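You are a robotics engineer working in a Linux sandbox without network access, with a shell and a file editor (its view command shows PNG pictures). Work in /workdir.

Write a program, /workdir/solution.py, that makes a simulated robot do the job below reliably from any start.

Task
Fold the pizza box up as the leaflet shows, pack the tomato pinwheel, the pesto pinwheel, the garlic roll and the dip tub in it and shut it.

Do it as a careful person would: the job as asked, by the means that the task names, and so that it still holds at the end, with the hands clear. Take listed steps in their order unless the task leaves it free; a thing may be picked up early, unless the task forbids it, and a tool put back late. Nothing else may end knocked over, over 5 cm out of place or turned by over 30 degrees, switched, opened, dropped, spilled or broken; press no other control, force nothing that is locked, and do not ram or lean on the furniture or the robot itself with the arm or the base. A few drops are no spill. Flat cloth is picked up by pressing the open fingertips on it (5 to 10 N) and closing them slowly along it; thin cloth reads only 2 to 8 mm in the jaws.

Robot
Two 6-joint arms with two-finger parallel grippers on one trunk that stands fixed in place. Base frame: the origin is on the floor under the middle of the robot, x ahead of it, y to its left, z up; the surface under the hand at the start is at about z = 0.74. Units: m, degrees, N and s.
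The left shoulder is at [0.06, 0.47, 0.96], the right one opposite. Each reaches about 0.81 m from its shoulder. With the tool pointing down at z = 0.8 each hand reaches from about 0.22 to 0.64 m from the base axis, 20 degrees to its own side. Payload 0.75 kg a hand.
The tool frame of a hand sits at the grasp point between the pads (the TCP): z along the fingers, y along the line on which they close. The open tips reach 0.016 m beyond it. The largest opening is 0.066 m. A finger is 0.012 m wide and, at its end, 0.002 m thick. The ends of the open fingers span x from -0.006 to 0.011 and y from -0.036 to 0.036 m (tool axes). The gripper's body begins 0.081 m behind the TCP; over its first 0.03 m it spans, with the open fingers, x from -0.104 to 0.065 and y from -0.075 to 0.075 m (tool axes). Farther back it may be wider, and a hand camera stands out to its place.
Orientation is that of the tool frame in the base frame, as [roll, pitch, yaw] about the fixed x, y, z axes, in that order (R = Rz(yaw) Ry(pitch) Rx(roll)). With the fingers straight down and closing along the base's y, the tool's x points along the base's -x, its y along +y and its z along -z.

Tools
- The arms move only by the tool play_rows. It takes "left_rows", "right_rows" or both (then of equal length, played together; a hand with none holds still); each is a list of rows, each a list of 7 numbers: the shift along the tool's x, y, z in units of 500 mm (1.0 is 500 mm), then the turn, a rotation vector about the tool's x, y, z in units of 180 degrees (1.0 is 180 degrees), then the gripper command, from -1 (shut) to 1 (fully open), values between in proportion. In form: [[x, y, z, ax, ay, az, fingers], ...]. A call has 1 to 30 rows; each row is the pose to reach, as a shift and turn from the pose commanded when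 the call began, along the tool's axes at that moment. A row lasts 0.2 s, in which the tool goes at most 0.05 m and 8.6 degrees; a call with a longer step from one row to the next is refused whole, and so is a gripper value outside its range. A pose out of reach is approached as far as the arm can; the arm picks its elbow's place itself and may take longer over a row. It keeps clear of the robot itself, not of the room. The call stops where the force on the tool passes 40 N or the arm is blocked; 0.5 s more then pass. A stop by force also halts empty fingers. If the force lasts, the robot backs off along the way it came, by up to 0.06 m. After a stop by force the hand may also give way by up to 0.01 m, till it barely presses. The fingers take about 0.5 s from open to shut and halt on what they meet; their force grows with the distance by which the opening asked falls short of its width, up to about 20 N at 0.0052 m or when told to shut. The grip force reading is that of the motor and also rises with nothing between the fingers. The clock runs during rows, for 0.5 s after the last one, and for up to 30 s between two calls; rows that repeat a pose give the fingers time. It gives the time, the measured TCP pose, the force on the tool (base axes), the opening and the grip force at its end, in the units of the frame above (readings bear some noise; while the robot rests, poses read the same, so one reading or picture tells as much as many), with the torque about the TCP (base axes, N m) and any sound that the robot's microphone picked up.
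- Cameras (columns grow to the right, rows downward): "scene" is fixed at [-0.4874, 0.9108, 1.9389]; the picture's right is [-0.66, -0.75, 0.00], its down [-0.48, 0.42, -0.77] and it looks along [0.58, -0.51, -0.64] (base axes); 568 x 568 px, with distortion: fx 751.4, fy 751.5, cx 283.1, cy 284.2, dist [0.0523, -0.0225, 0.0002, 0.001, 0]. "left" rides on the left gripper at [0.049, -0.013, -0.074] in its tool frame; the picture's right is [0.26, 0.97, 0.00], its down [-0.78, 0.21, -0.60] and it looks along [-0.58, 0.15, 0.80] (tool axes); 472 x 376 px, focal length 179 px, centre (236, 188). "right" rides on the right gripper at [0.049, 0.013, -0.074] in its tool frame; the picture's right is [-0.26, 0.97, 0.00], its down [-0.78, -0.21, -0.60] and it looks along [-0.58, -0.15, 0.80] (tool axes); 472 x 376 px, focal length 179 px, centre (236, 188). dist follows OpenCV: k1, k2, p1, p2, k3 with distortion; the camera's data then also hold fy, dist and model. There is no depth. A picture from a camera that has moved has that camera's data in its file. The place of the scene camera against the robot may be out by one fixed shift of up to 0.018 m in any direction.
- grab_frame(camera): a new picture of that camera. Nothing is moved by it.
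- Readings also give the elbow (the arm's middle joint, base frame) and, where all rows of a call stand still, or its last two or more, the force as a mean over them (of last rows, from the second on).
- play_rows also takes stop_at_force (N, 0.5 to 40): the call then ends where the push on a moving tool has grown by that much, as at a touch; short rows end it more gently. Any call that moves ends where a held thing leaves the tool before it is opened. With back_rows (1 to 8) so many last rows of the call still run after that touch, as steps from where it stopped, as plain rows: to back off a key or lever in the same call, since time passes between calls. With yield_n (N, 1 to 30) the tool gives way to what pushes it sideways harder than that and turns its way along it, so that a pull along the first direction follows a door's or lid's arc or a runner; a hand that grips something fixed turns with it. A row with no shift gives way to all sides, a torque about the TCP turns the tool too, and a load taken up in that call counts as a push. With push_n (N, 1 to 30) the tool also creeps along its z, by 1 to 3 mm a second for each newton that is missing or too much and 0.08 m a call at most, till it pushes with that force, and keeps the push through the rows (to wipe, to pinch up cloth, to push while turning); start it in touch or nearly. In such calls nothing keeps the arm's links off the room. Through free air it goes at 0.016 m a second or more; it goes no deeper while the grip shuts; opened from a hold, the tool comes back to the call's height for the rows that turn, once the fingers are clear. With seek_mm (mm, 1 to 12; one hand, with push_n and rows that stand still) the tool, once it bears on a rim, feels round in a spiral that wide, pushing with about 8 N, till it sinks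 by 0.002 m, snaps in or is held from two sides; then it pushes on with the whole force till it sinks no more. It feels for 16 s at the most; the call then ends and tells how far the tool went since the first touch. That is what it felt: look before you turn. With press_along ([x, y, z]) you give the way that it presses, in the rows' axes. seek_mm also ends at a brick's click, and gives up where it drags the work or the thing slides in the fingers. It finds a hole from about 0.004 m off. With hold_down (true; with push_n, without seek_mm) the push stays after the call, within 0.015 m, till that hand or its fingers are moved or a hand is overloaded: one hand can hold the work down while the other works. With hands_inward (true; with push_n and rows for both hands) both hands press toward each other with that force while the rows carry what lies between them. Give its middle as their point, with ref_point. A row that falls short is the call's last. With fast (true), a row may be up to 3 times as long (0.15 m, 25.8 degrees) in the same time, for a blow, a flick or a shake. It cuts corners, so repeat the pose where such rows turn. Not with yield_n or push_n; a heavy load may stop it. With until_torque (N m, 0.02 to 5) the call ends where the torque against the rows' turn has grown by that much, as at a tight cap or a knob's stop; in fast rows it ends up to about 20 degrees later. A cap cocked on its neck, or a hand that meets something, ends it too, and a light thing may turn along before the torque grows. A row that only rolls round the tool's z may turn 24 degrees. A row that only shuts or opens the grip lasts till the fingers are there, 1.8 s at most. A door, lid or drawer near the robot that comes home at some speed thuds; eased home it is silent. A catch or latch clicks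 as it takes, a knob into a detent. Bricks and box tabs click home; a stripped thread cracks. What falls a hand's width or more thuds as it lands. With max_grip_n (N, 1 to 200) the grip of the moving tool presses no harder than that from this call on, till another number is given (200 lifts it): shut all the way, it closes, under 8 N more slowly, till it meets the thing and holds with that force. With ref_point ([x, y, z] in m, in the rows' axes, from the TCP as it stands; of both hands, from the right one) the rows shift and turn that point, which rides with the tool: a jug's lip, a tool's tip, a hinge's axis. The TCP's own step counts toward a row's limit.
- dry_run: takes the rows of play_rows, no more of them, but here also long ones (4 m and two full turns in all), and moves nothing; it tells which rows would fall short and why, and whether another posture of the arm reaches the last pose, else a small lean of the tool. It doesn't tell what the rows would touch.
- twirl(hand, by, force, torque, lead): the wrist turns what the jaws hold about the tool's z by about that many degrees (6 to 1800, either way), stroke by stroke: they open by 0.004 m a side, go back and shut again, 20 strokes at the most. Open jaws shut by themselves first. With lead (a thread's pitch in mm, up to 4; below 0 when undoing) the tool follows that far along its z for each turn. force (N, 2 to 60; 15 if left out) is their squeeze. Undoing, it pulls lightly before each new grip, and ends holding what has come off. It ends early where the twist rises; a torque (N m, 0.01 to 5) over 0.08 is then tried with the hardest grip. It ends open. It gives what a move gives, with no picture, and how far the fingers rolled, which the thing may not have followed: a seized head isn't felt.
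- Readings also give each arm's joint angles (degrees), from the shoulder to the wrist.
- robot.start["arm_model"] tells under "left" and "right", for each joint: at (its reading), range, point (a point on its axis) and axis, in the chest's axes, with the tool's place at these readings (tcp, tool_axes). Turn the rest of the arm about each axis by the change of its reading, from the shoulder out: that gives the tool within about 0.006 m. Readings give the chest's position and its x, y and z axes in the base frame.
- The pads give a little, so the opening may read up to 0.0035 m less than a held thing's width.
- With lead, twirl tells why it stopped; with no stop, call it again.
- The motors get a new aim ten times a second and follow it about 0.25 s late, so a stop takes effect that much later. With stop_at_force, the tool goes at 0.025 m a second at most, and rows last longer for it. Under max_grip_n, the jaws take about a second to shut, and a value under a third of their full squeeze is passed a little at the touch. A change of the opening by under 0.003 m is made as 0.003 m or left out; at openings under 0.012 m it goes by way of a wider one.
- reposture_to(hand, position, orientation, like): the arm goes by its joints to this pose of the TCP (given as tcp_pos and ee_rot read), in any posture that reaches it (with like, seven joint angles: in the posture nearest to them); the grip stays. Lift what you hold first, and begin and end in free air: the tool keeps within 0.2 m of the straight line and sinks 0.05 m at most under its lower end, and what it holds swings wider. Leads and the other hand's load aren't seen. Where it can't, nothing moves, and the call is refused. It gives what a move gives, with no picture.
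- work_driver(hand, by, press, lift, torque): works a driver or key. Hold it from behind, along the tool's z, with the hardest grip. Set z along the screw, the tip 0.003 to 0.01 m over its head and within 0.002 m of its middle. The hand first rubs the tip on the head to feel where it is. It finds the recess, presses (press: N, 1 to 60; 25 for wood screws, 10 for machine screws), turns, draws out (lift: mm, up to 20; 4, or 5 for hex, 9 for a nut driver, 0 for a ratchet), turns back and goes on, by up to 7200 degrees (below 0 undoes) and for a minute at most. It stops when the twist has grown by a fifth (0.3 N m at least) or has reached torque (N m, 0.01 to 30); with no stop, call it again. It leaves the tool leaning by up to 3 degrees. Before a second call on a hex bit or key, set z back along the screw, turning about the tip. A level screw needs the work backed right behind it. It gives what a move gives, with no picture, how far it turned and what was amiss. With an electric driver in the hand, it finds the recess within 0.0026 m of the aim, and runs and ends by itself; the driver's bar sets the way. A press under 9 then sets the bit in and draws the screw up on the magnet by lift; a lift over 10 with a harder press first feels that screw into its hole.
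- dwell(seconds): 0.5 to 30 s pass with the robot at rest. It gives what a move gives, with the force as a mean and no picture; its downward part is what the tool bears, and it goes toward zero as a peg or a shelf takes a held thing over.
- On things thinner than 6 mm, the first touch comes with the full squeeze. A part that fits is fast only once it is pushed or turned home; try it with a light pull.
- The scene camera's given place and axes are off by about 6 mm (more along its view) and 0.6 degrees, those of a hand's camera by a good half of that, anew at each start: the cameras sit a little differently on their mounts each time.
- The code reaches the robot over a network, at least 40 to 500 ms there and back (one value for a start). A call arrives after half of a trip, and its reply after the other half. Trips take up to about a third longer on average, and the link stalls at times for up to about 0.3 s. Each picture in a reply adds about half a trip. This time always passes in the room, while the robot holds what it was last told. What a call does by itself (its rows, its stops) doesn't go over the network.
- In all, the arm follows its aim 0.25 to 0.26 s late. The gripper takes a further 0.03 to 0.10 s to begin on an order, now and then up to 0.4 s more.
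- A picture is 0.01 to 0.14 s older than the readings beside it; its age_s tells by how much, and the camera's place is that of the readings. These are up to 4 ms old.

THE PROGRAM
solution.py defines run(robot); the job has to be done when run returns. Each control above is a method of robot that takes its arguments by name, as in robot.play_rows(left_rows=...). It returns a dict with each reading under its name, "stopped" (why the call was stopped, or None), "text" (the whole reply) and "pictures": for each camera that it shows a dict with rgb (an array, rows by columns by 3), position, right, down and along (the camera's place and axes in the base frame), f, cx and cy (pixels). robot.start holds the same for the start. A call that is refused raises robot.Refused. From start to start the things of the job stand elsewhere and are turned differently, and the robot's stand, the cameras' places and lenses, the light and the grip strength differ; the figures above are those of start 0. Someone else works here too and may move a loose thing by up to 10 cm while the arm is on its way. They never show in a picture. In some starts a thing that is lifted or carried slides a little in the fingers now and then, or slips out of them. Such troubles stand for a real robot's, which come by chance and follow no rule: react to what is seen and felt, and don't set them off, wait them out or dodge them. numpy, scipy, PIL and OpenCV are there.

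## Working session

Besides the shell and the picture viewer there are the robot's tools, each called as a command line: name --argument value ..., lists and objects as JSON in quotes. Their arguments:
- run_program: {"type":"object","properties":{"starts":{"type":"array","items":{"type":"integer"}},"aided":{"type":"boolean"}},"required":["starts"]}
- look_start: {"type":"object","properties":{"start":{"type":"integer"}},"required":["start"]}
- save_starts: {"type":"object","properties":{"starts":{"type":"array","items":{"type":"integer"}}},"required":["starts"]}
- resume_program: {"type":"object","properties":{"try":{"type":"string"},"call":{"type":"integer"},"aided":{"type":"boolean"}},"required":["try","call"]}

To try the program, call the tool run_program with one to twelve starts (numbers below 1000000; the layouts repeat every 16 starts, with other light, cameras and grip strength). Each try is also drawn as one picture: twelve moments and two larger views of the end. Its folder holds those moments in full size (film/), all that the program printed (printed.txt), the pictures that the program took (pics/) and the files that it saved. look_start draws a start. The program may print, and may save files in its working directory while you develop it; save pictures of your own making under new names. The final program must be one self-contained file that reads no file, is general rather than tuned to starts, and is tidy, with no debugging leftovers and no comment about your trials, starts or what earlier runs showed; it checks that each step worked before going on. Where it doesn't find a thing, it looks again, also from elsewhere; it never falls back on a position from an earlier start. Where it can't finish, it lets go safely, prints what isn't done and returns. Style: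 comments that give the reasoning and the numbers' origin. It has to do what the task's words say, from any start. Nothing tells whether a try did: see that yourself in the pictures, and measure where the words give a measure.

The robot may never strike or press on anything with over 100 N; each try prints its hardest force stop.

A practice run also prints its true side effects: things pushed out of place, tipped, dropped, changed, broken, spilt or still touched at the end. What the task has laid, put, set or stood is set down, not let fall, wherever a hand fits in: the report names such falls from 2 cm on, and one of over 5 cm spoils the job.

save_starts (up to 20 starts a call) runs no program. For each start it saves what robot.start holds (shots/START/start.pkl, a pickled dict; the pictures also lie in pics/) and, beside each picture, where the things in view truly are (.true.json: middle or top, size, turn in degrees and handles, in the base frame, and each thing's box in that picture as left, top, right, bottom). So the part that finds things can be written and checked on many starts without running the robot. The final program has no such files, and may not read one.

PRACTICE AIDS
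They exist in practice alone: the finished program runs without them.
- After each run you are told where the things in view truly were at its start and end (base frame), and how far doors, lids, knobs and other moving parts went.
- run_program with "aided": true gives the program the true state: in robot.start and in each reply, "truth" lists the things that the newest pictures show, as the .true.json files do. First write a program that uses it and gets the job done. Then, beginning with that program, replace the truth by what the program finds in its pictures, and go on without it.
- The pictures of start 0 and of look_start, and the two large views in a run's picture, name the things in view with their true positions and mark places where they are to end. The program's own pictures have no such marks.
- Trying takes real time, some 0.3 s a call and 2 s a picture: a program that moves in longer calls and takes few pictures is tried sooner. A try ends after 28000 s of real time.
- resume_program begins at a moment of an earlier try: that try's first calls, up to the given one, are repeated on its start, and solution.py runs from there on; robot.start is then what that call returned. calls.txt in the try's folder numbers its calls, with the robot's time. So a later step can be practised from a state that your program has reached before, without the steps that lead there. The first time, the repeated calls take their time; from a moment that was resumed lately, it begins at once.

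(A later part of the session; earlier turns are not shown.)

```bash
cd /workdir && cat src/d_move.py src/dev.py
```

```text
# ---------------------------------------------------------------- moving

# Where a joint comes to rest against its command (degrees), after rising and after falling:
# a fixed part plus a part per N m of the arm's weight. Measured on slow steps in free air.
TRAIL_RISING = (vec(-0.18, -0.27, -0.49, -0.15, -0.25, -0.1), vec(0, 0.061, 0.11, 0, 0.27, 0))
TRAIL_FALLING = (vec(0.17, 0.62, 0.21, 0.15, 0.19, 0.1), vec(0, 0.242, 0.167, 0, 0.27, 0))
# The middle of the line between the two fingertips, in tool axes.
TIP = vec(2.5, 0, 16)
OPEN = 66.0
# The joints' servo stiffness (N m a degree) and the range that they may be sent to.
STIFFNESS = vec(2.5, 4.6, 4.0, 1.4, 0.65, 0.2)
LOWEST, HIGHEST = vec(-170, -100, 14, -170, 4, -170), vec(170, 69, 170, 170, 120, 170)
OTHER = {"left": "right", "right": "left"}
# Parked, a hand is beside the work and out of the scene camera's line to it.
PARK = {"left": (vec(330, 400, 980), tool(-10, 10)), "right": (vec(330, -400, 980), tool(10, 10))}


class Arm:
    """One arm: its joints as read (q) and as wanted (goal), and the pose last sent, which allows for their give."""

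    def __init__(self, hand, reading, estimate):
        self.hand, self.est = hand, estimate
        self.read(reading)
        self.gap = OPEN
        self.halt()

    def halt(self):
        """At the start and after a stop the last command is known only from where the arm has sagged to."""
        self.goal, self.way, self.adrift = self.q.copy(), np.zeros(6), True
        self.sent = forward(self.hand, self.q - self.trail(self.q))[:2]
        self.relax()

    def read(self, r):
        h = self.hand
        p, R = np.array(r[h + "_tcp_pos"]) * 1000, Rotation.from_euler("xyz", r[h + "_ee_rot"], degrees=True)
        self.q = inverse(h, p, R.as_matrix())
        if self.q is None:
            self.q = np.delete(r[h + "_joint angles"], 2) * (vec(-1, 1, 1, -1, 1, -1) if h == "left" else 1)
        self.width = r[h + "_grip_width"] * 1000

    def trail(self, q):
        load = weight_torque(self.hand, q)
        rising, falling = (a + b * load for a, b in (TRAIL_RISING, TRAIL_FALLING))
        return (rising * (1 + self.way) + falling * (1 - self.way)) / 2

    def pose(self, q=None):
        """Where the fingertips truly are, and the tool's true axes."""
        q = self.q if q is None else q
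        p, R = forward(self.hand, q + self.est.joint_error(self.hand, q))[:2]
        return p + R @ TIP, R

    def aim(self):
        return self.pose(self.goal)

    def lag(self):
        return norm(self.aim()[0] - self.pose()[0])

    def reaches(self, p, R):
        q = inverse(self.hand, p - R @ TIP, R)
        return q is not None and (q >= LOWEST).all() and (q <= HIGHEST).all()

    def joints_for(self, p, R):
        q = inverse(self.hand, p - R @ TIP, R)
        if not self.reaches(p, R):
            raise Trouble(f"the {self.hand} arm can't reach {np.round(p)}")
        return q - self.est.joint_error(self.hand, q)

    def relax(self):
        self.push, self.trim = np.zeros(3), np.zeros(6)

    def lever(self, q):
        """Joint torques (N m) for each newton at the fingertips."""
        p, R, axes, at = forward(self.hand, q)
        return np.cross(axes, p + R @ TIP - at) / 1000

    def command(self, q):
        """The pose to send so that the joints come to rest at q, given the way each one turns."""
        self.way = np.clip(self.way + (q - self.goal) / 0.06, -1, 1)
        self.goal = q
        return forward(self.hand, q - self.trail(q) + self.trim + self.lever(q) @ self.push / STIFFNESS)[:2]


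class Rig:
    """The robot with both arms steered by true fingertip poses."""

    def __init__(self, robot):
        self.robot, self.reply, self.est, self.clicks = robot, robot.start, Estimate(), 0
        self.arm = {h: Arm(h, robot.start, self.est) for h in HANDS}
        # What the arms keep out of on their way, as corners of blocks: furniture and the zone of the board.
        self.blocks = {"table": ((265, -900, 0), (2000, 900, 740)), "stand": ((-900, -900, 0), (180, 900, 838)),
                       "leaflet": ((640, -240, 0), (900, 240, 1050)), "board": ((290, 185, 0), (700, 420, BOARD)),
                       "food": ((295, 200, 0), (695, 410, 783))}

    def took(self, reply):
        self.reply = reply
        self.clicks += str(reply.get("heard")).count("click")
        for arm in self.arm.values():
            arm.read(reply)

    def anchor(self, hand):
        """Rows are relative to the last command, so where that is in doubt it is set by an absolute move."""
        p, R = self.arm[hand].sent
        angles = Rotation.from_matrix(R).as_euler("xyz", degrees=True)
        self.took(self.robot.reposture_to(hand=hand, position=(p / 1000).tolist(), orientation=angles.tolist(),
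                                          like=self.reply[hand + "_joint angles"]))
        if self.reply["stopped"]:
            self.give_up(self.reply["stopped"])
        self.arm[hand].adrift = False

    def give_up(self, why):
        """A stop of either arm drops the commands of both."""
        for arm in self.arm.values():
            arm.halt()
        raise Trouble(why)

    def play(self, tracks, **options):
        """tracks: for each hand a list of (joints, gap), one a row."""
        count = max(len(t) for t in tracks.values())
        poses = {h: [self.arm[h].sent + (self.arm[h].gap,)] for h in tracks}
        for k in range(count):
            new = {}
            for h, track in tracks.items():
                q, gap, *push = track[min(k, len(track) - 1)]
                self.arm[h].push = push[0] if push else self.arm[h].push
                new[h] = self.arm[h].command(q) + (gap,)
            # The limits of a row are 50 mm and 8.6 degrees.
            parts = int(np.ceil(max(1, *(max(norm(new[h][0] - poses[h][-1][0]) / 48,
                                             norm(turn_vec(poses[h][-1][1].T @ new[h][1])) / 8.3) for h in tracks))))
            for h, (p, R, gap) in new.items():
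                p0, R0, _ = poses[h][-1]
                w = turn_vec(R0.T @ R)
                poses[h] += [(p0 + (p - p0) * j / parts, R0 @ turn(w * j / parts), gap) for j in range(1, parts + 1)]
        first, total = 1, len(poses[h])
        for h in tracks:
            if self.arm[h].adrift:
                self.anchor(h)
        while first < total:
            rows = {}
            for h in tracks:
                arm, part = self.arm[h], poses[h][first:first + 30]
                p0, R0 = arm.sent
                rows[h + "_rows"] = [np.r_[R0.T @ (p - p0) / 500, turn_vec(R0.T @ R) / 180,
                                           np.clip(2 * gap / OPEN - 1, -1, 1)].tolist() for p, R, gap in part]
                arm.sent, arm.gap = part[-1][:2], part[-1][2]
            self.took(self.robot.play_rows(**rows, **options))
            stopped = self.reply["stopped"] or next((k for k in self.reply if "out of reach" in k), None)
            brush = re.search(r"row (\d+) \((\w+) hand\): the held thing left", stopped or "")
            if brush and poses[brush[2]][first + int(brush[1]) - 1][2] > 0:
                # Card between open fingers passes for a held thing. Nothing is lost, so take up the commands again.
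                first += int(brush[1])
                for h, arm in self.arm.items():
                    arm.sent = poses[h][first - 1][:2] if h in tracks else arm.sent
                    self.anchor(h)
            elif stopped:
                self.give_up(stopped)
            else:
                first += 30

    def track(self, hand, points, step):
        """Rows along straight lines through (tip, axes[, gap[, push]]) points, `step` mm a row."""
        arm = self.arm[hand]
        (p0, R0), gap0, push0, rows = arm.aim(), arm.gap, arm.push, []
        for point in points:
            p, R, gap, push = tuple(point) + (gap0, push0)[len(point) - 2:]
            w = turn_vec(R0.T @ R)
            n = int(np.ceil(max(norm(p - p0) / step, norm(w) / min(7.0, step * 0.6), abs(gap - gap0) / (2 * step),
                                norm(push - push0) / 6, 1e-3)))
            for k in np.arange(1, n + 1) / n:
                rows.append((arm.joints_for(p0 + (p - p0) * k, R0 @ turn(w * k)), gap0 + (gap - gap0) * k,
                             push0 + (push - push0) * k))
            p0, R0, gap0, push0 = p, R, gap, push
        if step < 8:
            # Take up the joints' friction before the tips have anywhere to go.
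            lead = rows[0][0] - arm.goal
            rows.insert(0, (arm.goal + np.clip(lead, -0.12, 0.12), arm.gap))
        return rows

    def move(self, step=35.0, rest=0, options=None, **paths):
        tracks = {h: self.track(h, path, step) for h, path in paths.items()}
        self.play({h: t + t[-1:] * rest for h, t in tracks.items()}, **options or {})

    def distances(self, spheres):
        """How far some spheres are from the furniture, the food and the box."""
        p, r = spheres[:, :3], spheres[:, 3]
        to_block = lambda p, lo, hi: (np.linalg.norm(p - np.clip(p, lo, hi), axis=1) - r).min()
        far = {name: to_block(p, lo, hi) for name, (lo, hi) in self.blocks.items()}
        far["box"] = min(to_block((p - t) @ R, *PANEL_BLOCK[name]) for name, (R, t) in self.shape.items())
        return far

    def room(self, hand, q, gap):
        mine, other = balls(hand, q + self.est.joint_error(hand, q), gap), self.arm[OTHER[hand]]
        return dict(self.distances(mine), arm=apart(mine, balls(other.hand, other.goal, other.gap)))

    def route(self, hand, q1, gap):
        """Joint rows through free air: straight in the joints if that is clear, else over the top."""
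        arm = self.arm[hand]
        self.shape = self.est.panels()
        widest = max(gap, arm.gap)
        free = lambda q: min(self.room(hand, q, widest).values())

        def raised(q, by):
            p, R = arm.pose(q)
            back = unit((SHOULDER[hand] - p) * [1, 1, 0])
            for share in (0, 0.3, 0.6, 1):
                if arm.reaches(p + by * (UP + share * back), R):
                    return arm.joints_for(p + by * (UP + share * back), R)
            return q

        def rows(*stops):
            out = []
            for a, b in zip(stops, stops[1:]):
                n = int(np.ceil(max(abs(b - a) / vec(3, 3, 3.5, 6, 6, 7)) + 1e-6))
                out += [a + (b - a) * k / n for k in range(1, n + 1)]
            return out

        q0, home = arm.goal, arm.joints_for(*PARK[hand])
        enough = min(15, free(q0) - 1, free(q1) - 1)
        ways = [(), *[(raised(q0, by), raised(q1, by)) for by in (30, 70, 120)]]
        ways += [(ways[2][0], home, ways[2][1]), (ways[3][0], home, ways[3][1])]
        best = None
        for way in ways:
            track = rows(q0, *way, q1)
            least = min(map(free, track))
            if best is None or least > best[0]:
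                best = least, track
            if least >= enough:
                break
        if best[0] < min(enough, 0) - 3:
            raise Trouble(f"the {hand} hand has no free way")
        return best[1]

    def travel(self, hand, p, R, gap, rest=0):
        track = self.route(hand, self.arm[hand].joints_for(p, R), gap)
        self.play({hand: [(q, gap) for q in track + track[-1:] * rest]})

    def settle(self, hand, within=1.5, most=12.0, tries=3):
        """Make up for the give of the joints under load, by at most `most` mm."""
        arm = self.arm[hand]
        for _ in range(tries):
            miss = arm.lag()
            if miss < within or most <= 0:
                break
            arm.trim = arm.trim + (arm.goal - arm.q) * min(0.9, most / miss)
            most -= 0.9 * miss
            self.play({hand: [(arm.goal, arm.gap)] * 2})

    def look(self, name):
        pic = self.robot.grab_frame(camera=name)["pictures"][name]
        cam = self.est.place(Camera(name, pic, self.arm[name].q if name in HANDS else None))
        for hand, arm in self.arm.items():
            if hand == name:
                cam.hide_fingers(*arm.pose(), arm.width)
            else:
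                cam.hide(balls(hand, arm.q + self.est.joint_error(hand, arm.q), arm.gap))
        return cam

    def park(self, hand):
        self.arm[hand].relax()
        self.travel(hand, *PARK[hand], OPEN)

    def withdraw(self):
        """From any state: let go, draw both hands back along their fingers and up, and park them."""
        for hand, arm in self.arm.items():
            p, R = arm.pose()
            arm.goal, arm.trim = arm.q, np.zeros(6)
            gap = min(OPEN, max(arm.gap, arm.width + 20))
            way = [p - 30 * R[:, 2] + up * UP for up in (0, 35, 70) if p[2] + up < TABLE + 160]
            with suppress(Trouble):
                self.move(step=10, options={"max_grip_n": 200},
                          **{hand: [(p, R, gap, NONE)] + [(to, R) for to in way if arm.reaches(to, R)]})
        for hand in sorted(HANDS, key=lambda h: -self.arm[h].pose()[0][2]):
            self.park(hand)




# ---- dev helpers
import pickle, base64, time, traceback, zlib, inspect, builtins
np.set_printoptions(precision=1, suppress=True, linewidth=220)
_LOG=[]; _TXT=open('log.txt','w'); _ST={'calls':0,'truth':{}, 'ck':{}, 'last':{}}
SHORT={'right side':'near','left side':'far','right front ear':'near front ear','left front ear':'far front ear','right back ear':'near back ear','left back ear':'far back ear','front wall':'front','wall top':'top','inner wall':'inner','back wall':'back','lid':'lid','lid flap':'flap','right lid wing':'near wing','left lid wing':'far wing'}
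ABBR={'near front ear':'nfe','far front ear':'ffe','near back ear':'nbe','far back ear':'fbe','near wing':'nw','far wing':'fw'}
def say(*a):
    builtins.print(f"[{_ST['calls']}]",*[round(float(x),1) if isinstance(x,(float,np.floating)) else x for x in a],file=_TXT,flush=True)
def print(*a):
    builtins.print(f"[{_ST['calls']}]",*a); say('PRINT',*a)
def changes():
    T,L,o=_ST['truth'],_ST['last'],[]
    for n,t in T.items():
        if n in NAMES and 'now' in t:
            if abs(t['now']-L.get(n,0))>2.5: L[n]=t['now']; o.append(f"{ABBR.get(n,n)}={t['now']:.0f}")
        elif n=='pizza box' or n in FOOD:
            p=np.r_[np.array(t['centre'])*1000,wrap(t.get('yaw',0)+180)*(n=='pizza box')]
            if abs(p-L.get(n,0)).max()>3: L[n]=p; o.append(f"{n[:5]}={np.round(p).astype(int).tolist()}".replace(' ',''))
    return ' '.join(o)
class Spy:
    def __init__(s,r):
        s.r=r; s.start=r.start; s.Refused=r.Refused; s.note(r.start)
    def note(s,d):
        for t in d.get('truth',[]) or []:
            n=t['name'].replace('pizza box ',''); t=dict(t); t['call']=_ST['calls']; _ST['truth'][SHORT.get(n,n)]=t
    def __getattr__(s,n):
        def f(**k):
            d=getattr(s.r,n)(**k); _ST['calls']+=1; s.note(d)
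            e={a:b for a,b in d.items() if a not in('pictures','text')}; e['fn']=n; e['call']=_ST['calls']
            e['pictures']={c:{a:b for a,b in p.items() if a!='rgb'} for c,p in d.get('pictures',{}).items()}
            rig=_ST.get('rig')
            if rig: e['x']=rig.est.x.copy(); e['arm']={h:(a.goal.copy(),a.way.copy(),a.sent,a.q.copy(),a.gap) for h,a in rig.arm.items()}
            if n=='grab_frame' and rig: e['C']=rig.est.C.astype(np.float64); e['jpg']=cv2.imencode('.png',d['pictures'][k['camera']]['rgb'])[1]
            _LOG.append(e)
            ex=[l for l in d.get('text','').split('\n') if l and not l.startswith(('left','right','time','chest','taken','stops so far'))]
            fr=[]; f_=inspect.currentframe().f_back
            while f_ and f_.f_code.co_name not in('attempt','run'):
                if f_.f_code.co_name not in('play','move','slide','travel','go','look','<listcomp>','<lambda>'): fr.append(f_.f_code.co_name)
                f_=f_.f_back
            ch=changes(); hands=[h for h in HANDS if h+'_rows' in k]
            if n!='grab_frame' or ch: say('<'.join(fr[:2]),*[f"{h[0]}{len(k[h+'_rows'])} w={d[h+'_grip_width']*1000:.1f} F={norm(d[h+'_force']):.0f}" for h in hands],ch,*(['!!',d.get('stopped'),ex] if d.get('stopped') or ex else []),d.get('heard') or '')
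            return d
        return f
def cmp(rig):
    e=rig.est; T=_ST['truth']; A=e.angles()
    d=e.x[BOX_AT:BOX_AT+4][[0,1,3]]
    if 'pizza box' not in T: return f'est {d} '+' '.join(f'{ABBR.get(n,n)}={a:.0f}' for n,a in A.items() if abs(a)>2)
    b=T['pizza box']; t=np.r_[np.array(b['centre'][:2])*1000,wrap(b['yaw']+180)]
    return f'est {d} err {d-t} '+' '.join(f"{ABBR.get(n,n)}={A[n]:.0f}/{T[n]['now']:.0f}" for n in NAMES if n in T and 'now' in T[n] and abs(A[n]-T[n]['now'])>3)
def checkpoint(rig,name):
    _ST['ck'][name]=(_ST['calls'],pickle.dumps({k:v for k,v in vars(rig).items() if k not in('arm','est','robot','reply','shape')}|{'arm':{h:{k:v for k,v in vars(a).items() if k!='est'} for h,a in rig.arm.items()},'est':vars(rig.est)}))
    T=_ST['truth']
    say('== done',name,'t',rig.reply.get('time'),' '.join(f"{ABBR.get(n,n)}={T[n]['now']:.0f}" for n in NAMES if n in T and abs(T[n].get('now',0))>2))
def restore(rig):
    _ST['calls']=RESUME[0]; S=pickle.loads(zlib.decompress(base64.b64decode(RESUME[1])))
    vars(rig.est).update(S.pop('est'))
    for h,a in S.pop('arm').items(): vars(rig.arm[h]).update({'adrift':False}|a)
    vars(rig).update(S); rig.reply=rig.robot.start
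class Halt(BaseException): pass
_Job=Job
class Job(_Job):
    def __init__(s,robot):
        super().__init__(robot); _ST['rig']=s; _ST['skip']=RESUME is not None
    def withdraw(s):
        if _ST['skip']: _ST['skip']=False; return restore(s)
        super().withdraw()
    def steps(s):
        L=list(super().steps())
        return L[[t for t,_ in L].index(RESUME[2])+1:] if RESUME else L
    def attempt(s,title,step):
        ok=super().attempt(title,step)
        if ok: checkpoint(s,title)
        if STOP and STOP in title: raise Halt
        return ok
    def survey(s,*o):
        t=time.process_time(); r=super().survey(*o); say('   survey',cmp(s),f'{time.process_time()-t:.1f}s'); return r
    def find_blank(s,again):
        super().find_blank(again); say('   found',cmp(s),s.est.x[:34])
    def see_food(s,cam,name,*a):
        p=super().see_food(cam,name,*a); T=_ST['truth'].get(name)
        say('   food',name,p,'err',None if p is None or not T else p[:2]-np.array(T['centre'][:2])*1000); return p
_run=run
def run(robot):
    try: _run(Spy(robot))
    except Halt: pass
    except Exception: say('\n'.join(l for l in traceback.format_exc().split('\n') if not l.strip().startswith(('~','^')))[-1200:]); builtins.print('CRASH')
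    finally: pickle.dump(_LOG,open('log.pkl','wb')); pickle.dump(_ST['ck'],open('ck.pkl','wb'))
```

```bash
cd /workdir && cat src/e_job.py src/c_food.py
```

```text
# ---------------------------------------------------------------- handling card

# Each hand leans away from its own shoulder; that adds reach and keeps the two hands apart.
AWAY = {"left": -Y, "right": Y}
# A crease yields at about 0.12 N m, so a flap takes 3 to 4.5 N; this much holds the card against that.
PIN_FORCE = 15
# The pads give, so one 3 mm card reads about 2 mm in the jaws, and none reads 0.
ONE_CARD = (0.8, 6)
# For sliding the blank: hand, its spots (250 mm from the other's, as a lever for turning), azimuth and force.
DRAG = (("left", [(-10, 50)], -55, 13), ("right", [(30, -200), (-30, -200)], 35, 9))


def jaws(across, ramp, along, lean):
    """Tool axes that close along `across`, tips ahead by `ramp` that way and by `lean` toward `along`."""
    down = across * sin(ramp) - UP * cos(ramp)
    z, x = down * cos(lean) + along * sin(lean), down * sin(lean) - along * cos(lean)
    return np.array([x, np.cross(z, x), z]).T


def tip_drop(R):
    """How far the lowest corner of a fingertip (10 by 2 mm) hangs under its middle."""
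    return 5 * abs(R[2, 0]) + 2 * abs(R[2, 1])


def kept(angle):
    """The angle that a crease springs back to after a bend; a fit to this card's behaviour."""
    return max(0.0, 0.55 * angle - 4)


class Hook:
    """The flat inner face of one open finger, as a ramp under a flap's edge. All in the box frame."""

    def __init__(self, hand, crease, out, lengths, ramp, along, lean, spare=0):
        self.hand, self.crease, self.out, self.lengths = hand, vec(*crease, CARD / 2), out, np.atleast_1d(lengths)
        self.R, self.spare = jaws(-out, ramp, along, lean), spare
        self.middle = (-out * cos(ramp) + UP * sin(ramp)) * OPEN / 2
        # The inner face itself slopes by 4 degrees.
        self.slope = 86 - ramp

    def at(self, out, up, push=NONE):
        """The tip keeps 2.5 mm off the table: pushed along it tip first, it would dig in."""
        p = self.crease + self.out * out
        p[2] = max(up, tip_drop(self.R) + 2.5)
        return p + self.middle, self.R, OPEN, push

    def bending(self, angles, force):
        """The pose that holds the flap at these angles, one a crease, the tip a little way past its edge.

        An error across the table counts against that depth most while the flap is low; `spare` mm make up for it."""
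        slopes = np.cumsum(angles)
        angle, face = slopes[-1], max(slopes[-1], self.slope)
        depth = min(13, self.lengths.sum() / 4) + self.spare * max(0, cos(angle))
        out = self.lengths @ cos(slopes) + CARD / 2 * sin(angle) - depth * cos(face)
        up = self.lengths @ sin(slopes) + CARD / 2 * (1 - cos(angle)) - depth * sin(face)
        return self.at(out, up, (UP * cos(angle) - self.out * sin(angle)) * force)

    def path(self, start, end, force=0.0, count=8):
        return [self.bending(a, force * min(1, a / 70)) for a in np.linspace(start, end, count)]


class Bench(Rig):
    """Looks and moves in the box frame. A point of a path is (tips, tool axes[, gap[, push in N]])."""

    held = None

    def angle(self, name):
        return self.est.angles()[name]

    def yaw(self):
        return self.est.x[BOX_AT + 3]

    def survey(self, *options):
        """Find the box anew with all cameras, and choose among sets of crease angles if some are given."""
        cams = [self.look(name) for name in ("scene", *HANDS)]
        before = self.est.box()[1]
        for _ in range(2):
            if options:
                for name, angle in self.est.choose(cams, options).items():
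                    self.est.expect(name, angle, 6)
            if not self.est.search(cams, 120, np.arange(-30, 31, 3))[0]:
                break
        for cam in cams:
            self.est.update(cam)
        return norm(self.est.box()[1] - before)

    def recheck(self):
        """A last look from just above, before a hand goes in."""
        if self.survey() > 20:
            raise Trouble("the box has been moved")

    def measure(self, name, expected):
        self.survey(*({name: a} for a in (expected, *range(0, 101, 10))))
        return self.angle(name)

    def confirm(self, name, expected, least):
        if self.measure(name, expected) < least:
            raise Trouble(f"the {name} stands at {self.angle(name):.0f} degrees only")

    def world(self, point):
        B, c = self.est.box()
        return (c + B @ point[0], B @ point[1]) + tuple(point[2:3]) + tuple(B @ f for f in point[3:])

    def go(self, hand, point):
        self.arm[hand].relax()
        self.travel(hand, *self.world(point)[:3])

    def slide(self, step, rest=0, **paths):
        self.move(step=step, rest=rest, **{h: [self.world(p) for p in path] for h, path in paths.items()})

    def here(self, hand):
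        B, c = self.est.box()
        p, R = self.arm[hand].aim()
        return B.T @ (p - c), B.T @ R

    def lift(self, hand, by=60):
        arm = self.arm[hand]
        p, R = arm.aim()
        arm.trim = np.zeros(6)
        self.move(step=12, **{hand: [(p, R, arm.gap, NONE), (p + UP * 10, R), (p + UP * by, R)]})

    def stance(self, hand, paths, avoid=()):
        """Which of some paths leaves most room for the hand's body and keeps the joints off their limits."""
        arm, other = self.arm[hand], self.arm[OTHER[hand]]
        swept = [balls(other.hand, other.goal, other.gap)]
        swept += [balls(other.hand, other.joints_for(*self.world(p)[:2]), p[2]) for p in avoid]
        swept, costs, self.shape = np.concatenate(swept), {}, self.est.panels()
        for k, path in enumerate(paths):
            points = [self.world(p)[:3] for p in path]
            if not all(arm.reaches(p, R) for p, R, _ in points):
                continue
            joints = np.array([arm.joints_for(p, R) for p, R, _ in points])
            if abs(np.diff(joints, axis=0)).max(initial=0) > 60:
                continue
            margins = []
            for q, (_, _, gap) in zip(joints, points):
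                b = balls(hand, q, gap)
                margins.append([apart(b, swept), *self.distances(b[8:]).values(), 3 * (q[4] - 12), 5 * (69 - q[1]),
                                2 * (q[2] - 20), 130 - abs(q[3]), 2 * (168 - abs(q[5]))])
            # Margins in mm, and joint angles scaled to match; the smallest ones weigh most.
            costs[k] = np.exp(-np.min(margins, 0) / 12).sum()
        if not costs:
            raise Trouble(f"the {hand} hand can't reach the box")
        return min(costs, key=costs.get)

    def pin(self, hand, spots, avoid):
        """Press the card on the table with shut fingertips, out of the way of the other hand's path."""
        B, c = self.est.box()
        paths = []
        for x, y in spots:
            away = B.T @ (c - SHOULDER[hand]) + [x, y, 0]
            for swerve, lean, roll in product((-60, -30, 0, 30, 60), (15, 27, 39, 50), (-90, -45, 0, 45, 90)):
                R = tool(atan2(away[1], away[0]) + swerve, lean, roll)
                paths.append([(vec(x, y, CARD + tip_drop(R)), R, 0)])
        p, R, _ = paths[self.stance(hand, paths, avoid)][0]
        self.go(hand, (p + UP * 30, R, 0))
        self.slide(6, **{hand: [(p, R), (p, R, 0, -UP * PIN_FORCE)]})

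    def crease(self, hook, name, end, force):
        """With a finger under a flap and the card pinned, bend the flap over to `end` and let it come back."""
        hand, other = hook.hand, OTHER[hook.hand]
        pin, bends = self.here(other), [22, 100] + [135] * (end > 150) + [end]
        for a, b in zip(bends, bends[1:]):
            path = hook.path(a, b, force)
            # The pinning arm gives way sideways too, so it leans into the other's push.
            self.slide(5, **{hand: path, other: [pin + (0, -PIN_FORCE * UP - 0.7 * p[3] * [1, 1, 0]) for p in path]})
            self.settle(hand, most=8, tries=1 + (b == end))
        self.arm[hand].trim = np.zeros(6)
        self.slide(8, **{hand: hook.path(end, kept(end) - 12), other: [pin + (0, -PIN_FORCE * UP)]})
        self.est.expect(name, kept(end), 8)
        self.lift(hand, 50)
        self.lift(other)
        self.est.shaken(5, 2)

    def drag(self, x, y, yaw):
        """Slide the blank with a hand on the base and one on the lid. The fingertips slip too, so look and repeat."""
        for _ in range(7):
            B, c = self.est.box()
            shift, by = B.T @ (vec(x, y, c[2]) - c), wrap(yaw - self.yaw())
            if norm(shift) < 10 and abs(by) < 4:
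                return
            by, paths = np.clip(by, -50, 50), {}
            shares = np.linspace(0, 1, 3 + int((norm(shift) + 3.5 * abs(by)) / 6))
            for hand, spots, azimuth, force in DRAG:
                ways = [[(shift * k + Rz(by * k) @ vec(*spot, 4), B.T @ tool(azimuth, lean), 0) for k in shares]
                        for spot, lean in product(spots, (0, 8, 16, 24, 32))]
                way = ways[self.stance(hand, [(way[0], way[-1]) for way in ways])]
                self.go(hand, (way[0][0] + 35 * UP, *way[0][1:]))
                # Each arm leans into the friction, or it would trail behind.
                push = force * (0.5 * unit(way[-1][0] - way[0][0]) - UP)
                paths[hand] = [way[0], way[0] + (-UP * force,)] + [point + (push,) for point in way[1:]]
            self.recheck()
            self.slide(6, **{hand: path[:2] for hand, path in paths.items()})
            self.slide(15, **{hand: path[2:] for hand, path in paths.items()})
            self.slide(12, **{hand: [(p, R, 0, NONE), (p + UP * 15, R), (p + UP * 80, R, OPEN)]
                              for hand, (*_, (p, R, _, _)) in paths.items()})
            self.est.moved(*self.world((shift, B))[0][:2], self.yaw() + by, 8)
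            self.survey()
        raise Trouble("the blank doesn't follow the hands")

    def wall_pose(self, name, y, angle, lean, hand, up=32):
        s = 1 if name == "far" else -1
        p = vec(s * (81.5 + up * cos(angle)), y, CARD / 2 + up * sin(angle))
        return p, jaws(-s * X, 90 - angle, AWAY[hand], lean)

    def pinch(self, hand, pose, widths):
        """Come down over an upright wall and shut on it. `pose(rise)` is the grip so far above its place."""
        self.go(hand, pose(42) + (38,))
        self.recheck()
        self.slide(8, rest=3, **{hand: [pose(38) + (38,), pose(0) + (38,), pose(0) + (0,)]})
        if not widths[0] < self.arm[hand].width < widths[1]:
            raise Trouble(f"the {hand} hand has missed the wall")

    def grip_far(self, hand, y, lean):
        if self.held != (hand, y):
            self.pinch(hand, lambda rise: self.wall_pose("far", y, self.angle("far"), lean, hand, 32 + rise), ONE_CARD)
            self.held = hand, y

    def grip_front(self, x=0):
        if self.held != ("front", x):
            self.pinch("left", lambda rise: (vec(x, 83, 33 + rise), jaws(Y, 0, X, 25)), (5, 14))
            self.held = "front", x

    def let_go(self, hand):
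        p, R = self.here(hand)
        self.slide(8, **{hand: [(p, R, 0, NONE), (p, R, 26), (p + UP * 50, R)]})
        self.est.shaken(3, 2)
        self.held = None

    def carry(self, hand, x, y, yaw):
        """Slide the gripped box over the table to where both arms reach well for the next fold."""
        point = self.here(hand)
        self.est.moved(x, y, yaw, 4)
        self.arm[hand].push = NONE
        self.slide(7, **{hand: [point]})

    def pitch(self, hand, about, by, push=NONE):
        """Turn the gripped box about the line y = about on the table; the front rises for by > 0."""
        (p, R), pivot = self.here(hand), vec(0, about, 0)
        self.slide(4, **{hand: [(pivot + Rx(by) @ (p - pivot), Rx(by) @ R, 0, push)]})

    def upright(self, hand, to, force):
        """Turn the gripped far side about its crease and bear down on it."""
        p, R = self.here(hand)
        Q, pivot = Ry(atan2(-R[2, 2], -R[0, 2]) - to), vec(81.5, 0, CARD / 2)
        self.slide(4, **{hand: [(pivot + Q @ (p - pivot), Q @ R, 0, -UP * force)]})
        self.est.expect("far", to, 3)

    def get_under(self, hook, depth=14):
        """The flap is in the air: straddle its edge from above, then slide one finger beneath it."""
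        n = hook.lengths.sum()
        self.slide(8, **{hook.hand: [hook.at(n + 14, 30), hook.at(n + 8, 0), hook.at(n - depth, 0)]})




# ---------------------------------------------------------------- the food

# name: (height of the rings that show it, width in the jaws, its place in the box, the hand's azimuth there).
# The places are 62 mm apart, which leaves room for the wings beside them. The jaws open along a diagonal,
# where there is most room; at the back it is the one that passes between the ears.
FOOD = {"tomato pinwheel": (23, 52, (31, -32), -45), "pesto pinwheel": (23, 52, (-31, -32), 45),
        "garlic roll": (15, 42, (31, 30), -45), "dip tub": (29, 46, (-31, 30), -45)}
FOOD_RADIUS = 27.0


def spot_food(cam, name, around, span, taken=()):
    """The likeliest place of a food within `span` of a point on the surface that it stands on, or None.

    The picture is laid onto the level of the food's rings, a point a mm. A filter for circular symmetry
    answers to spiral, lid and outline alike, and not to the board's grain; colour tells which food it is."""
    ticks = np.arange(-span - 32, span + 33.0)
    grid = np.stack(np.meshgrid(ticks, ticks, FOOD[name][0], indexing="ij"), -1)[:, :, 0] + around
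    u = cam.project(grid)
    light, red, warm = (cam.sample(c, u, 0) for c in (cam.light, cam.red, cam.warm))
    seen = ((warm > 0.3) | (light > 62)) & ((grid - cam.p) @ cam.R[:, 2] > 25)
    x, y = np.mgrid[-32:33, -32:33]

    def mean(image, inner, outer, kernel=1):
        ring = (np.hypot(x, y) >= inner) & (np.hypot(x, y) <= outer)
        return fftconvolve(image, ring * kernel / ring.sum(), "valid").real

    def rings(image, faint, inner, outer):
        gx, gy = np.gradient(image)
        direction = (gx + 1j * gy) ** 2 / (gx * gx + gy * gy + faint ** 2)
        return mean(direction, inner, outer, np.exp(-2j * np.arctan2(y, x)))

    def between(value, low, high):
        return np.clip(np.minimum(value - low, high - value) / 0.06 + 0.5, 0, 1)

    share, shade = mean(seen * 1.0, 0, 18), np.log(light + 10)
    redness, warmth = (mean(c * seen, 0, 18) / np.maximum(share, 0.3) for c in (red, warm))
    spiral = rings(shade, 0.02, 5, 20)
    outline = (rings(shade, 0.02, 24, 27.5) + rings(red, 0.015, 24, 27.5)) / 2
    # Mean redness: roll 0.26, pesto 0.3, tomato 0.45, the tub's label 0.9 (less in a glare) in a white rim.
    # Dough is warm in colour all over.
    if name == "dip tub":
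        score = (outline + rings(red, 0.015, 17, 22)) / 2 * between(mean(warm, 22, 24), -1, 0.45) * (redness > 0.1)
    elif name == "garlic roll":
        score = (1.4 * outline - abs(spiral - 0.05)) * between(redness, 0.15, 0.38) * between(warmth, 0.58, 1.1)
    else:
        low, high = (0.37, 0.64) if name == "tomato pinwheel" else (0.15, 0.38)
        score = spiral * between(redness, low, high) * between(mean(1.0 * (warm > 0.35), 0, 23), 0.85, 2)
    places = grid[32:-32, 32:-32] - UP * FOOD[name][0]
    for p in taken:
        score[np.linalg.norm((places - p)[..., :2], axis=2) < FOOD_RADIUS] = 0
    score *= share > 0.7
    best = np.unravel_index(score.argmax(), score.shape)
    # A food in plain view scores 0.5 to 0.9, its look-alikes up to 0.36.
    return places[best] if score[best] > 0.38 else None
```

```bash
cd /workdir && sed -n 1,320p src/f_job.py
```

```text
# ---------------------------------------------------------------- the job

# From where the left hand looks for the blank (mirrored for the right): x, y and azimuth, a new one each time.
OVERVIEWS = ((380, 150, -45), (440, 170, -40), (330, 170, -50), (400, 230, -35))
# Views of the table's middle for calibration, for the left hand (mirrored for the right): the tips' x, y
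# and height, then azimuth, lean and roll. They differ widely, so that each joint's offset shows.
VIEWS = ((390, 70, 170, -55, 10, 0), (410, 110, 130, -55, 0, 0), (380, 50, 90, -20, 20, -40),
         (470, 60, 90, -90, 25, 40), (400, 0, 70, -50, 33, 60), (480, 10, 70, -50, 33, -60),
         (350, 100, 60, -45, 5, 70), (500, 90, 60, -45, 15, -50))
# From these places, one after the other, the left hand looks for a food.
LOOKOUTS = ((400, 310), (540, 310), (400, 170), (500, 170), (400, 430), (540, 430), (370, 40), (450, 60))
# The front wall is worked over one of its tabs, on the side away from the robot.
TAB = 42
FRONT = ("front", "top", "inner")
# Bent any farther, a side would force its ears against the panels beside them.
SIDE_BEND = 145
# Where along the far side the right hand holds the box, and its lean: behind the front ear's reach.
RIGHT_GRIP = (-33, 43)
# How often a step is begun before the job is given up.
TRIES = 4


class Job(Bench):
    """The steps, in the leaflet's order. Each can be begun again after withdraw(); `again` says so.

    Before each fold the box is slid to a place (x, y, yaw) worked out from the arms' reach and joint limits."""

    def __init__(self, robot):
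        super().__init__(robot)
        self.packed = set()

    def find_blank(self, again):
        """Find the blank, and on its outline calibrate both arms and all three cameras."""
        est = self.est
        est.forget()
        before = self.look("scene")
        x, y, azimuth = OVERVIEWS[again]
        for hand, side in zip(HANDS, (1, -1)):
            self.travel(hand, vec(x, y * side, TABLE + 240), tool(azimuth * side, 5), OPEN, rest=1)
        cams = [self.look(hand) for hand in HANDS]
        if est.search([before, *cams], 180, np.arange(-180, 180, 3))[1] < 0.5:
            raise Trouble("the blank is not to be seen")
        # The hands' cameras are off by less than the scene's.
        est.search(cams, 32, np.arange(-6, 7, 2), gain=0)
        est.shaken(12, 2)
        self.park("left")
        for hand, side in (("right", -1), ("left", 1)):
            poor = 0
            for k, (x, y, z, azimuth, lean, roll) in enumerate(VIEWS):
                self.travel(hand, vec(x, y * side, TABLE + z), tool(azimuth * side, lean, roll * side), OPEN, rest=1)
                cam = self.look(hand)
                if k == 0:
                    est.fit_fingers(cam)
                matched, expected = est.update(cam)
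                poor += matched < 0.5 * expected
            self.park(hand)
            if poor > 2:
                raise Trouble("the blank's outline doesn't fit")
        scene = self.look("scene")
        apparent = est.apparent(scene)
        if norm(apparent - est.apparent(before)) > 9 and again < 2:
            raise Trouble("the blank has been moved")
        est.aim_scene(scene, apparent)
        est.update(scene)

    # ---- sides

    def sweep_side(self, hook, name, spots):
        """Bend a side so far that it stays nearly upright; else its ear would stand above the front wall."""
        self.pin(OTHER[hook.hand], spots, hook.path(20, SIDE_BEND))
        self.est.expect(name, max(12, self.angle(name)), 8)
        self.est.shaken(5, 2)
        self.survey()
        self.crease(hook, name, SIDE_BEND, 4.5)
        self.confirm(name, kept(SIDE_BEND), 62)

    def far_side(self, again):
        """Flat card can't be picked off the table, so seesaw it: press the near side down over the edge."""
        if again and self.measure("far", 0) > 62:
            return
        # The near crease comes to lie on the table's edge.
        self.drag(TABLE_EDGE + 82, -32, 8)
        hook, R = Hook("left", (81.5, 50), X, 50, 30, -Y, 45), jaws(X, -20, Y, 20)
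        self.go("left", hook.at(66, 55))
        self.go("right", (vec(-124, -30, 30), R, 0))
        self.slide(4, right=[(vec(-124, -30, 4), R), (vec(-124, -30, -3 - 2 * again), R, 0, -1.5 * UP)])
        self.get_under(hook)
        self.slide(2, right=[(vec(-124, -30, 8), R, 0, NONE)])
        self.lift("right", 40)
        self.sweep_side(hook, "far", product((10, -10, -30), (-15, -35, -55)))

    def near_side(self, again):
        """From now on the far side is the handle: lifting it a little lifts the other flaps off the table."""
        if again and self.measure("near", 0) > 62:
            return
        self.grip_far("left", 35, 35)
        self.carry("left", 418, -35, 8)
        hook = Hook("right", (-81.5, -35), -X, 50, 30, Y, 0)
        self.go("right", hook.at(66, 55))
        self.recheck()
        self.pitch("left", -340, 6 + again)
        self.get_under(hook)
        self.pitch("left", -340, -6 - again)
        self.let_go("left")
        self.sweep_side(hook, "near", product((-10, 10, 30), (5, 25, 45)))

    # ---- ears

    def turn_ear(self, hand, side, end):
        """Pinch the ear from above and turn it about its crease; the grip keeps the soft side upright."""
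        name, s, e = f"{side} {end} ear", (1 if side == "far" else -1), (1 if end == "front" else -1)
        now = self.est.angles()

        def grip(wall, angle, flip, lean, gap=0, out=0):
            R, t = fold({side: wall, name: angle})[name]
            z, y = -s * X * cos(lean) + e * Y * sin(lean), flip * UP
            axes = fold({side: 87, name: angle})[name][0] @ np.array([np.cross(y, z), y, z]).T
            return R @ vec(s * (116 + out), e * 115, CARD / 2) + t, axes, gap

        def path(flip, lean):
            turned = [grip(85, a, flip, lean) for a in angles]
            return [grip(now[side], now[name], flip, lean, 34, out) for out in (34, 0)] + turned

        angles, ways = np.linspace(now[name], 156, 11), list(product((1, -1), (-16, -8, 0, 8, 16)))
        way = ways[self.stance(hand, [path(*way) for way in ways])]
        above, astride, *turned = path(*way)
        self.go(hand, above)
        self.slide(8, rest=3, **{hand: [astride, astride[:2] + (0,)]})
        if not ONE_CARD[0] < self.arm[hand].width < ONE_CARD[1]:
            raise Trouble(f"the fingers have missed the {name}")
        self.slide(12, rest=1, **{hand: turned})
        if self.arm[hand].width < ONE_CARD[0]:
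            raise Trouble(f"the {name} has slipped out")
        # Let go only near where the ear comes to rest, so that it doesn't spring against the finger.
        p, R, _ = grip(85, 94, *way)
        back = [point for point, a in zip(turned, angles) if a > 100]
        self.slide(12, **{hand: back[-2::-1] + [(p, R, 0), (p, R, 30), (p + UP * 40, R)]})
        self.est.expect(name, kept(156), 8)

    def squeeze_ear(self, hand, side):
        """Crease a back ear flat against its side. Unless it rests square, the back wall jams under it."""
        name, s = side + " back ear", (1 if side == "far" else -1)
        now = self.est.angles()

        def straddle(angle, lean, outer, up=35, gap=None):
            wall, R = self.wall_pose(side, -89.3 - 38 * cos(angle), now[side] if angle < 100 else 86, lean, hand, up)
            inner = 38 * sin(max(angle, 90)) + CARD / 2
            inward = R[:, 1] * np.sign(-s * R[0, 1])
            return wall + inward * (inner - outer) / 2, R, inner + outer if gap is None else gap

        def path(lean):
            arc = [straddle(a, lean, outer) for a, outer in ((90, 10), (110, 9), (130, 7), (150, 5))]
            first = now[name] - 20
            return [straddle(first, lean, 10, 68), straddle(first, lean, 10), *arc, straddle(172, lean, 2, gap=0)]

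        paths = [path(lean) for lean in (5, 15, 25)]
        points = paths[self.stance(hand, paths)]
        self.go(hand, points[0])
        self.slide(9, rest=5, **{hand: points[1:]})
        width = self.arm[hand].width
        self.slide(12, **{hand: points[-2::-1]})
        if not 4 < width < 16:
            raise Trouble(f"the {name} doesn't lie flat on its side")
        self.est.expect(name, kept(172), 4)

    def back_ear(self, again, side):
        name = side + " back ear"
        if again:
            self.measure(name, self.angle(name))
        if not self.held:
            self.grip_far("left", 45, 45)
            self.carry("left", 395, -40, 3)
            self.upright("left", 85, 3)
        self.recheck()
        if self.angle(name) < 70:
            self.turn_ear("right", side, "back")
        self.squeeze_ear("right", side)
        if side == "far":
            self.carry("left", 395, -35, 10)
            self.let_go("left")
            self.park("left")

    def front_ear(self, again, side):
        name = side + " front ear"
        if again and self.measure(name, self.angle(name)) > 75:
            return
        if not self.held:
            self.grip_far("right", *RIGHT_GRIP)
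            self.carry("right", 395, -35, 10)
            self.upright("right", 85, 3)
        self.recheck()
        self.turn_ear("left", side, "front")

    # ---- front wall

    def raise_front(self, again):
        """Lift wall, top and inner wall together to upright; they come back to some 40 degrees."""
        if again and self.measure("front", 0) > 30:
            return
        self.grip_far("right", *RIGHT_GRIP)
        self.carry("right", 410, -120, 15)
        self.upright("right", 90, 0)
        hook = Hook("left", (TAB, 86.5), Y, vec(50, 7.1, 48.4), 35, X, 0)
        self.go("left", hook.at(122, 60))
        self.recheck()
        self.pitch("right", -340, 4.5 + again)
        self.get_under(hook)
        self.pitch("right", -340, -4.5 - again, -10 * UP)
        self.slide(6, left=[hook.bending((a, 5, 5), min(1.5, a / 20)) for a in range(10, 91, 10)])
        self.slide(8, left=[hook.bending((a, 0, 0), 0) for a in (85, 70, 55, 40)] + [hook.at(150, 90)])
        self.confirm("front", 42, 25)
        self.lift("left", 50)

    def front_stands(self):
        """Look at the front wall. Only with the inner wall down inside does it stay upright by itself."""
        states = [(42, 0, 0), (52, 30, 10), (52, 55, 25), (52, 45, 50), (52, 32, 70)]
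        states.insert(0 if self.angle("front") > 80 else 1, (89.5, 85, 94))
        self.survey(*(dict(zip(FRONT, angles)) for angles in states))
        return self.angle("front") > 80

    def on_inner(self, angles, force, depth=9):
        """A point on the inner wall's outside, `depth` from its edge, and the push square to it."""
        R, t = fold(dict(zip(FRONT, angles)))["inner"]
        return R @ vec(TAB, 192 - depth, -CARD / 2) + t, R[:, 2] * force

    def roll_front(self):
        """Push the inner wall over the ears with one finger, then narrow the jaws to fold it down inside."""
        arm, now, R = self.arm["left"], vec(*map(self.angle, FRONT)), jaws(-Y, 35, X, 0)
        behind = (Y * cos(35) - UP * sin(35)) * OPEN / 2
        first = self.on_inner(now, 0, 20)[0] + behind
        self.go("left", (first + vec(0, 45, 60), R, OPEN))
        path = [(first + vec(0, 30, 15), R), (first + vec(0, 20, 0), R)]
        # The top's two creases are alike and only 7 mm apart. The first has to yield first, against the near ear
        # as well, so push near them: there its lever is a third longer than the second one's.
        for *angles, force, depth in ((60, 4, 4, 1, 22), (75, 5, 5, 2, 26), (91, 8, 8, 3, 30), (91, 25, 11, 5, 30),
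                                      (91, 45, 11, 5.5, 30), (91, 62, 11, 5.5, 28), (91, 76, 12, 5, 22)):
            p, push = self.on_inner(np.maximum(angles, now), force, depth)
            path.append((p + behind, R, OPEN, push))
        self.slide(5, left=path)

        def fold_in(top, inner):
            """One fingertip on the inner wall, the other at the foot of the outer one."""
            (p, push), outer = self.on_inner((90, top, max(inner, now[1] + now[2] - top)), 4), vec(TAB, 88, 15)
            R = jaws(-Y, np.clip(atan2(p[2] - outer[2], outer[1] - p[1]), 0, 38), X, 0)
            gap = (p - outer) @ R[:, 1]
            return outer + R[:, 1] * gap / 2, R, min(OPEN, abs(gap)), push * UP - 2 * Y

        # The near ear is pushed inward at first and props the inner wall up. It slips back when the hand eases off.
        for _ in range(4):
            self.slide(8, rest=1, left=[fold_in(76, 14), fold_in(88, 16), fold_in(92, 32)])
            if arm.lag() < 7:
                break
            self.slide(8, rest=1, left=[fold_in(88, 16), fold_in(70, 14)])
        self.slide(8, left=[fold_in(92, 45), fold_in(92, 58)])

    def seat_tabs(self):
        """The tabs land on the base short of their slots, and jam there unless the inner wall is lifted.

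        Tilting the shut jaws does that; tilting them back takes it down into the slots, where each tab clicks."""
        arm, foot = self.arm["left"], vec(TAB, 83, 13)
        tilted = lambda ramp: jaws(-Y, ramp, X, 15)
        for tilt in (10, 14, 10, 14, 16):
            gap = min(36, arm.width + 6)
            self.slide(8, rest=3, left=[(foot - Y * (gap - 9) / 4, tilted(-5), gap, NONE), (foot, tilted(-5), 0)])
            with suppress(Trouble):
                self.slide(6, rest=2, left=[(foot, tilted(tilt))])
                self.slide(6, rest=2, left=[(foot, tilted(0), 0, -8 * UP), (foot, tilted(10 - tilt), 0, -12 * UP)])
            if self.clicks >= 2:
                break
        self.slide(8, left=[(foot, tilted(0), 0, NONE), (foot, tilted(0), 30), (foot + UP * 70, tilted(0))])
        self.est.expect("front", 89.5, 1)

    def lock_front(self, again):
        standing = again and self.front_stands()
        self.grip_far("right", *RIGHT_GRIP)
        self.carry("right", 385, -85, 15)
        self.upright("right", 90, 10)
        self.recheck()
        if not standing:
            self.clicks = 0
            self.roll_front()
        elif self.clicks < 2:
            self.go("left", (vec(TAB, 77, 80), jaws(-Y, -5, X, 15), 36))
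        if self.clicks < 2:
            self.seat_tabs()
        if not self.front_stands():
            raise Trouble("the front wall has sprung back")
        # A push on top of the wall takes the tabs all the way home.
        top, R = vec(0, 82, 54), jaws(X, 15, -Y, -4)
        self.go("left", (top + 20 * UP, R, 0))
        self.slide(4, rest=3, left=[(top, R), (top, R, 0, -20 * UP)])
        self.lift("left", 30)
        if self.clicks < 2 and again < TRIES - 1:
            raise Trouble("the tabs haven't clicked")
        for name in (*FRONT, "near", "far", "near front ear", "far front ear"):
            self.est.expect(name, 89.5, 0.5)
        self.carry("right", 420, -30, 0)
        self.let_go("right")
        self.park("right")

    # ---- the lid's flaps

    def float_lid(self, again=0):
        """Crease the back a little, so that it keeps the lid a finger's height off the table."""
        self.grip_front()
        self.carry("left", 438, 55, -3)
        hook = Hook("right", (0, -86.5), -Y, vec(50.1, 162.4, 41.3), 35, X, 15)
        self.go("right", hook.at(270, 65))
        self.recheck()
        self.pitch("left", 88, -7)
        self.get_under(hook)
        self.pitch("left", 88, 7, -5 * UP)
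        top = 41 + 4 * again
        self.slide(10, right=[hook.bending((a, min(a, 9), 1), 0.5) for a in np.linspace(6, top, 5)])
        down = [hook.bending((a, 0, 0), 0) for a in np.linspace(top, 6, 5)]
        self.slide(12, right=down + [hook.at(275, 25), hook.at(275, 80)])
        self.let_go("left")
        self.survey(*({"back": a} for a in (9, 0, 3, 6, 12, 15)))
        if self.angle("back") < 5.5:
            raise Trouble("the lid lies on the table")
```

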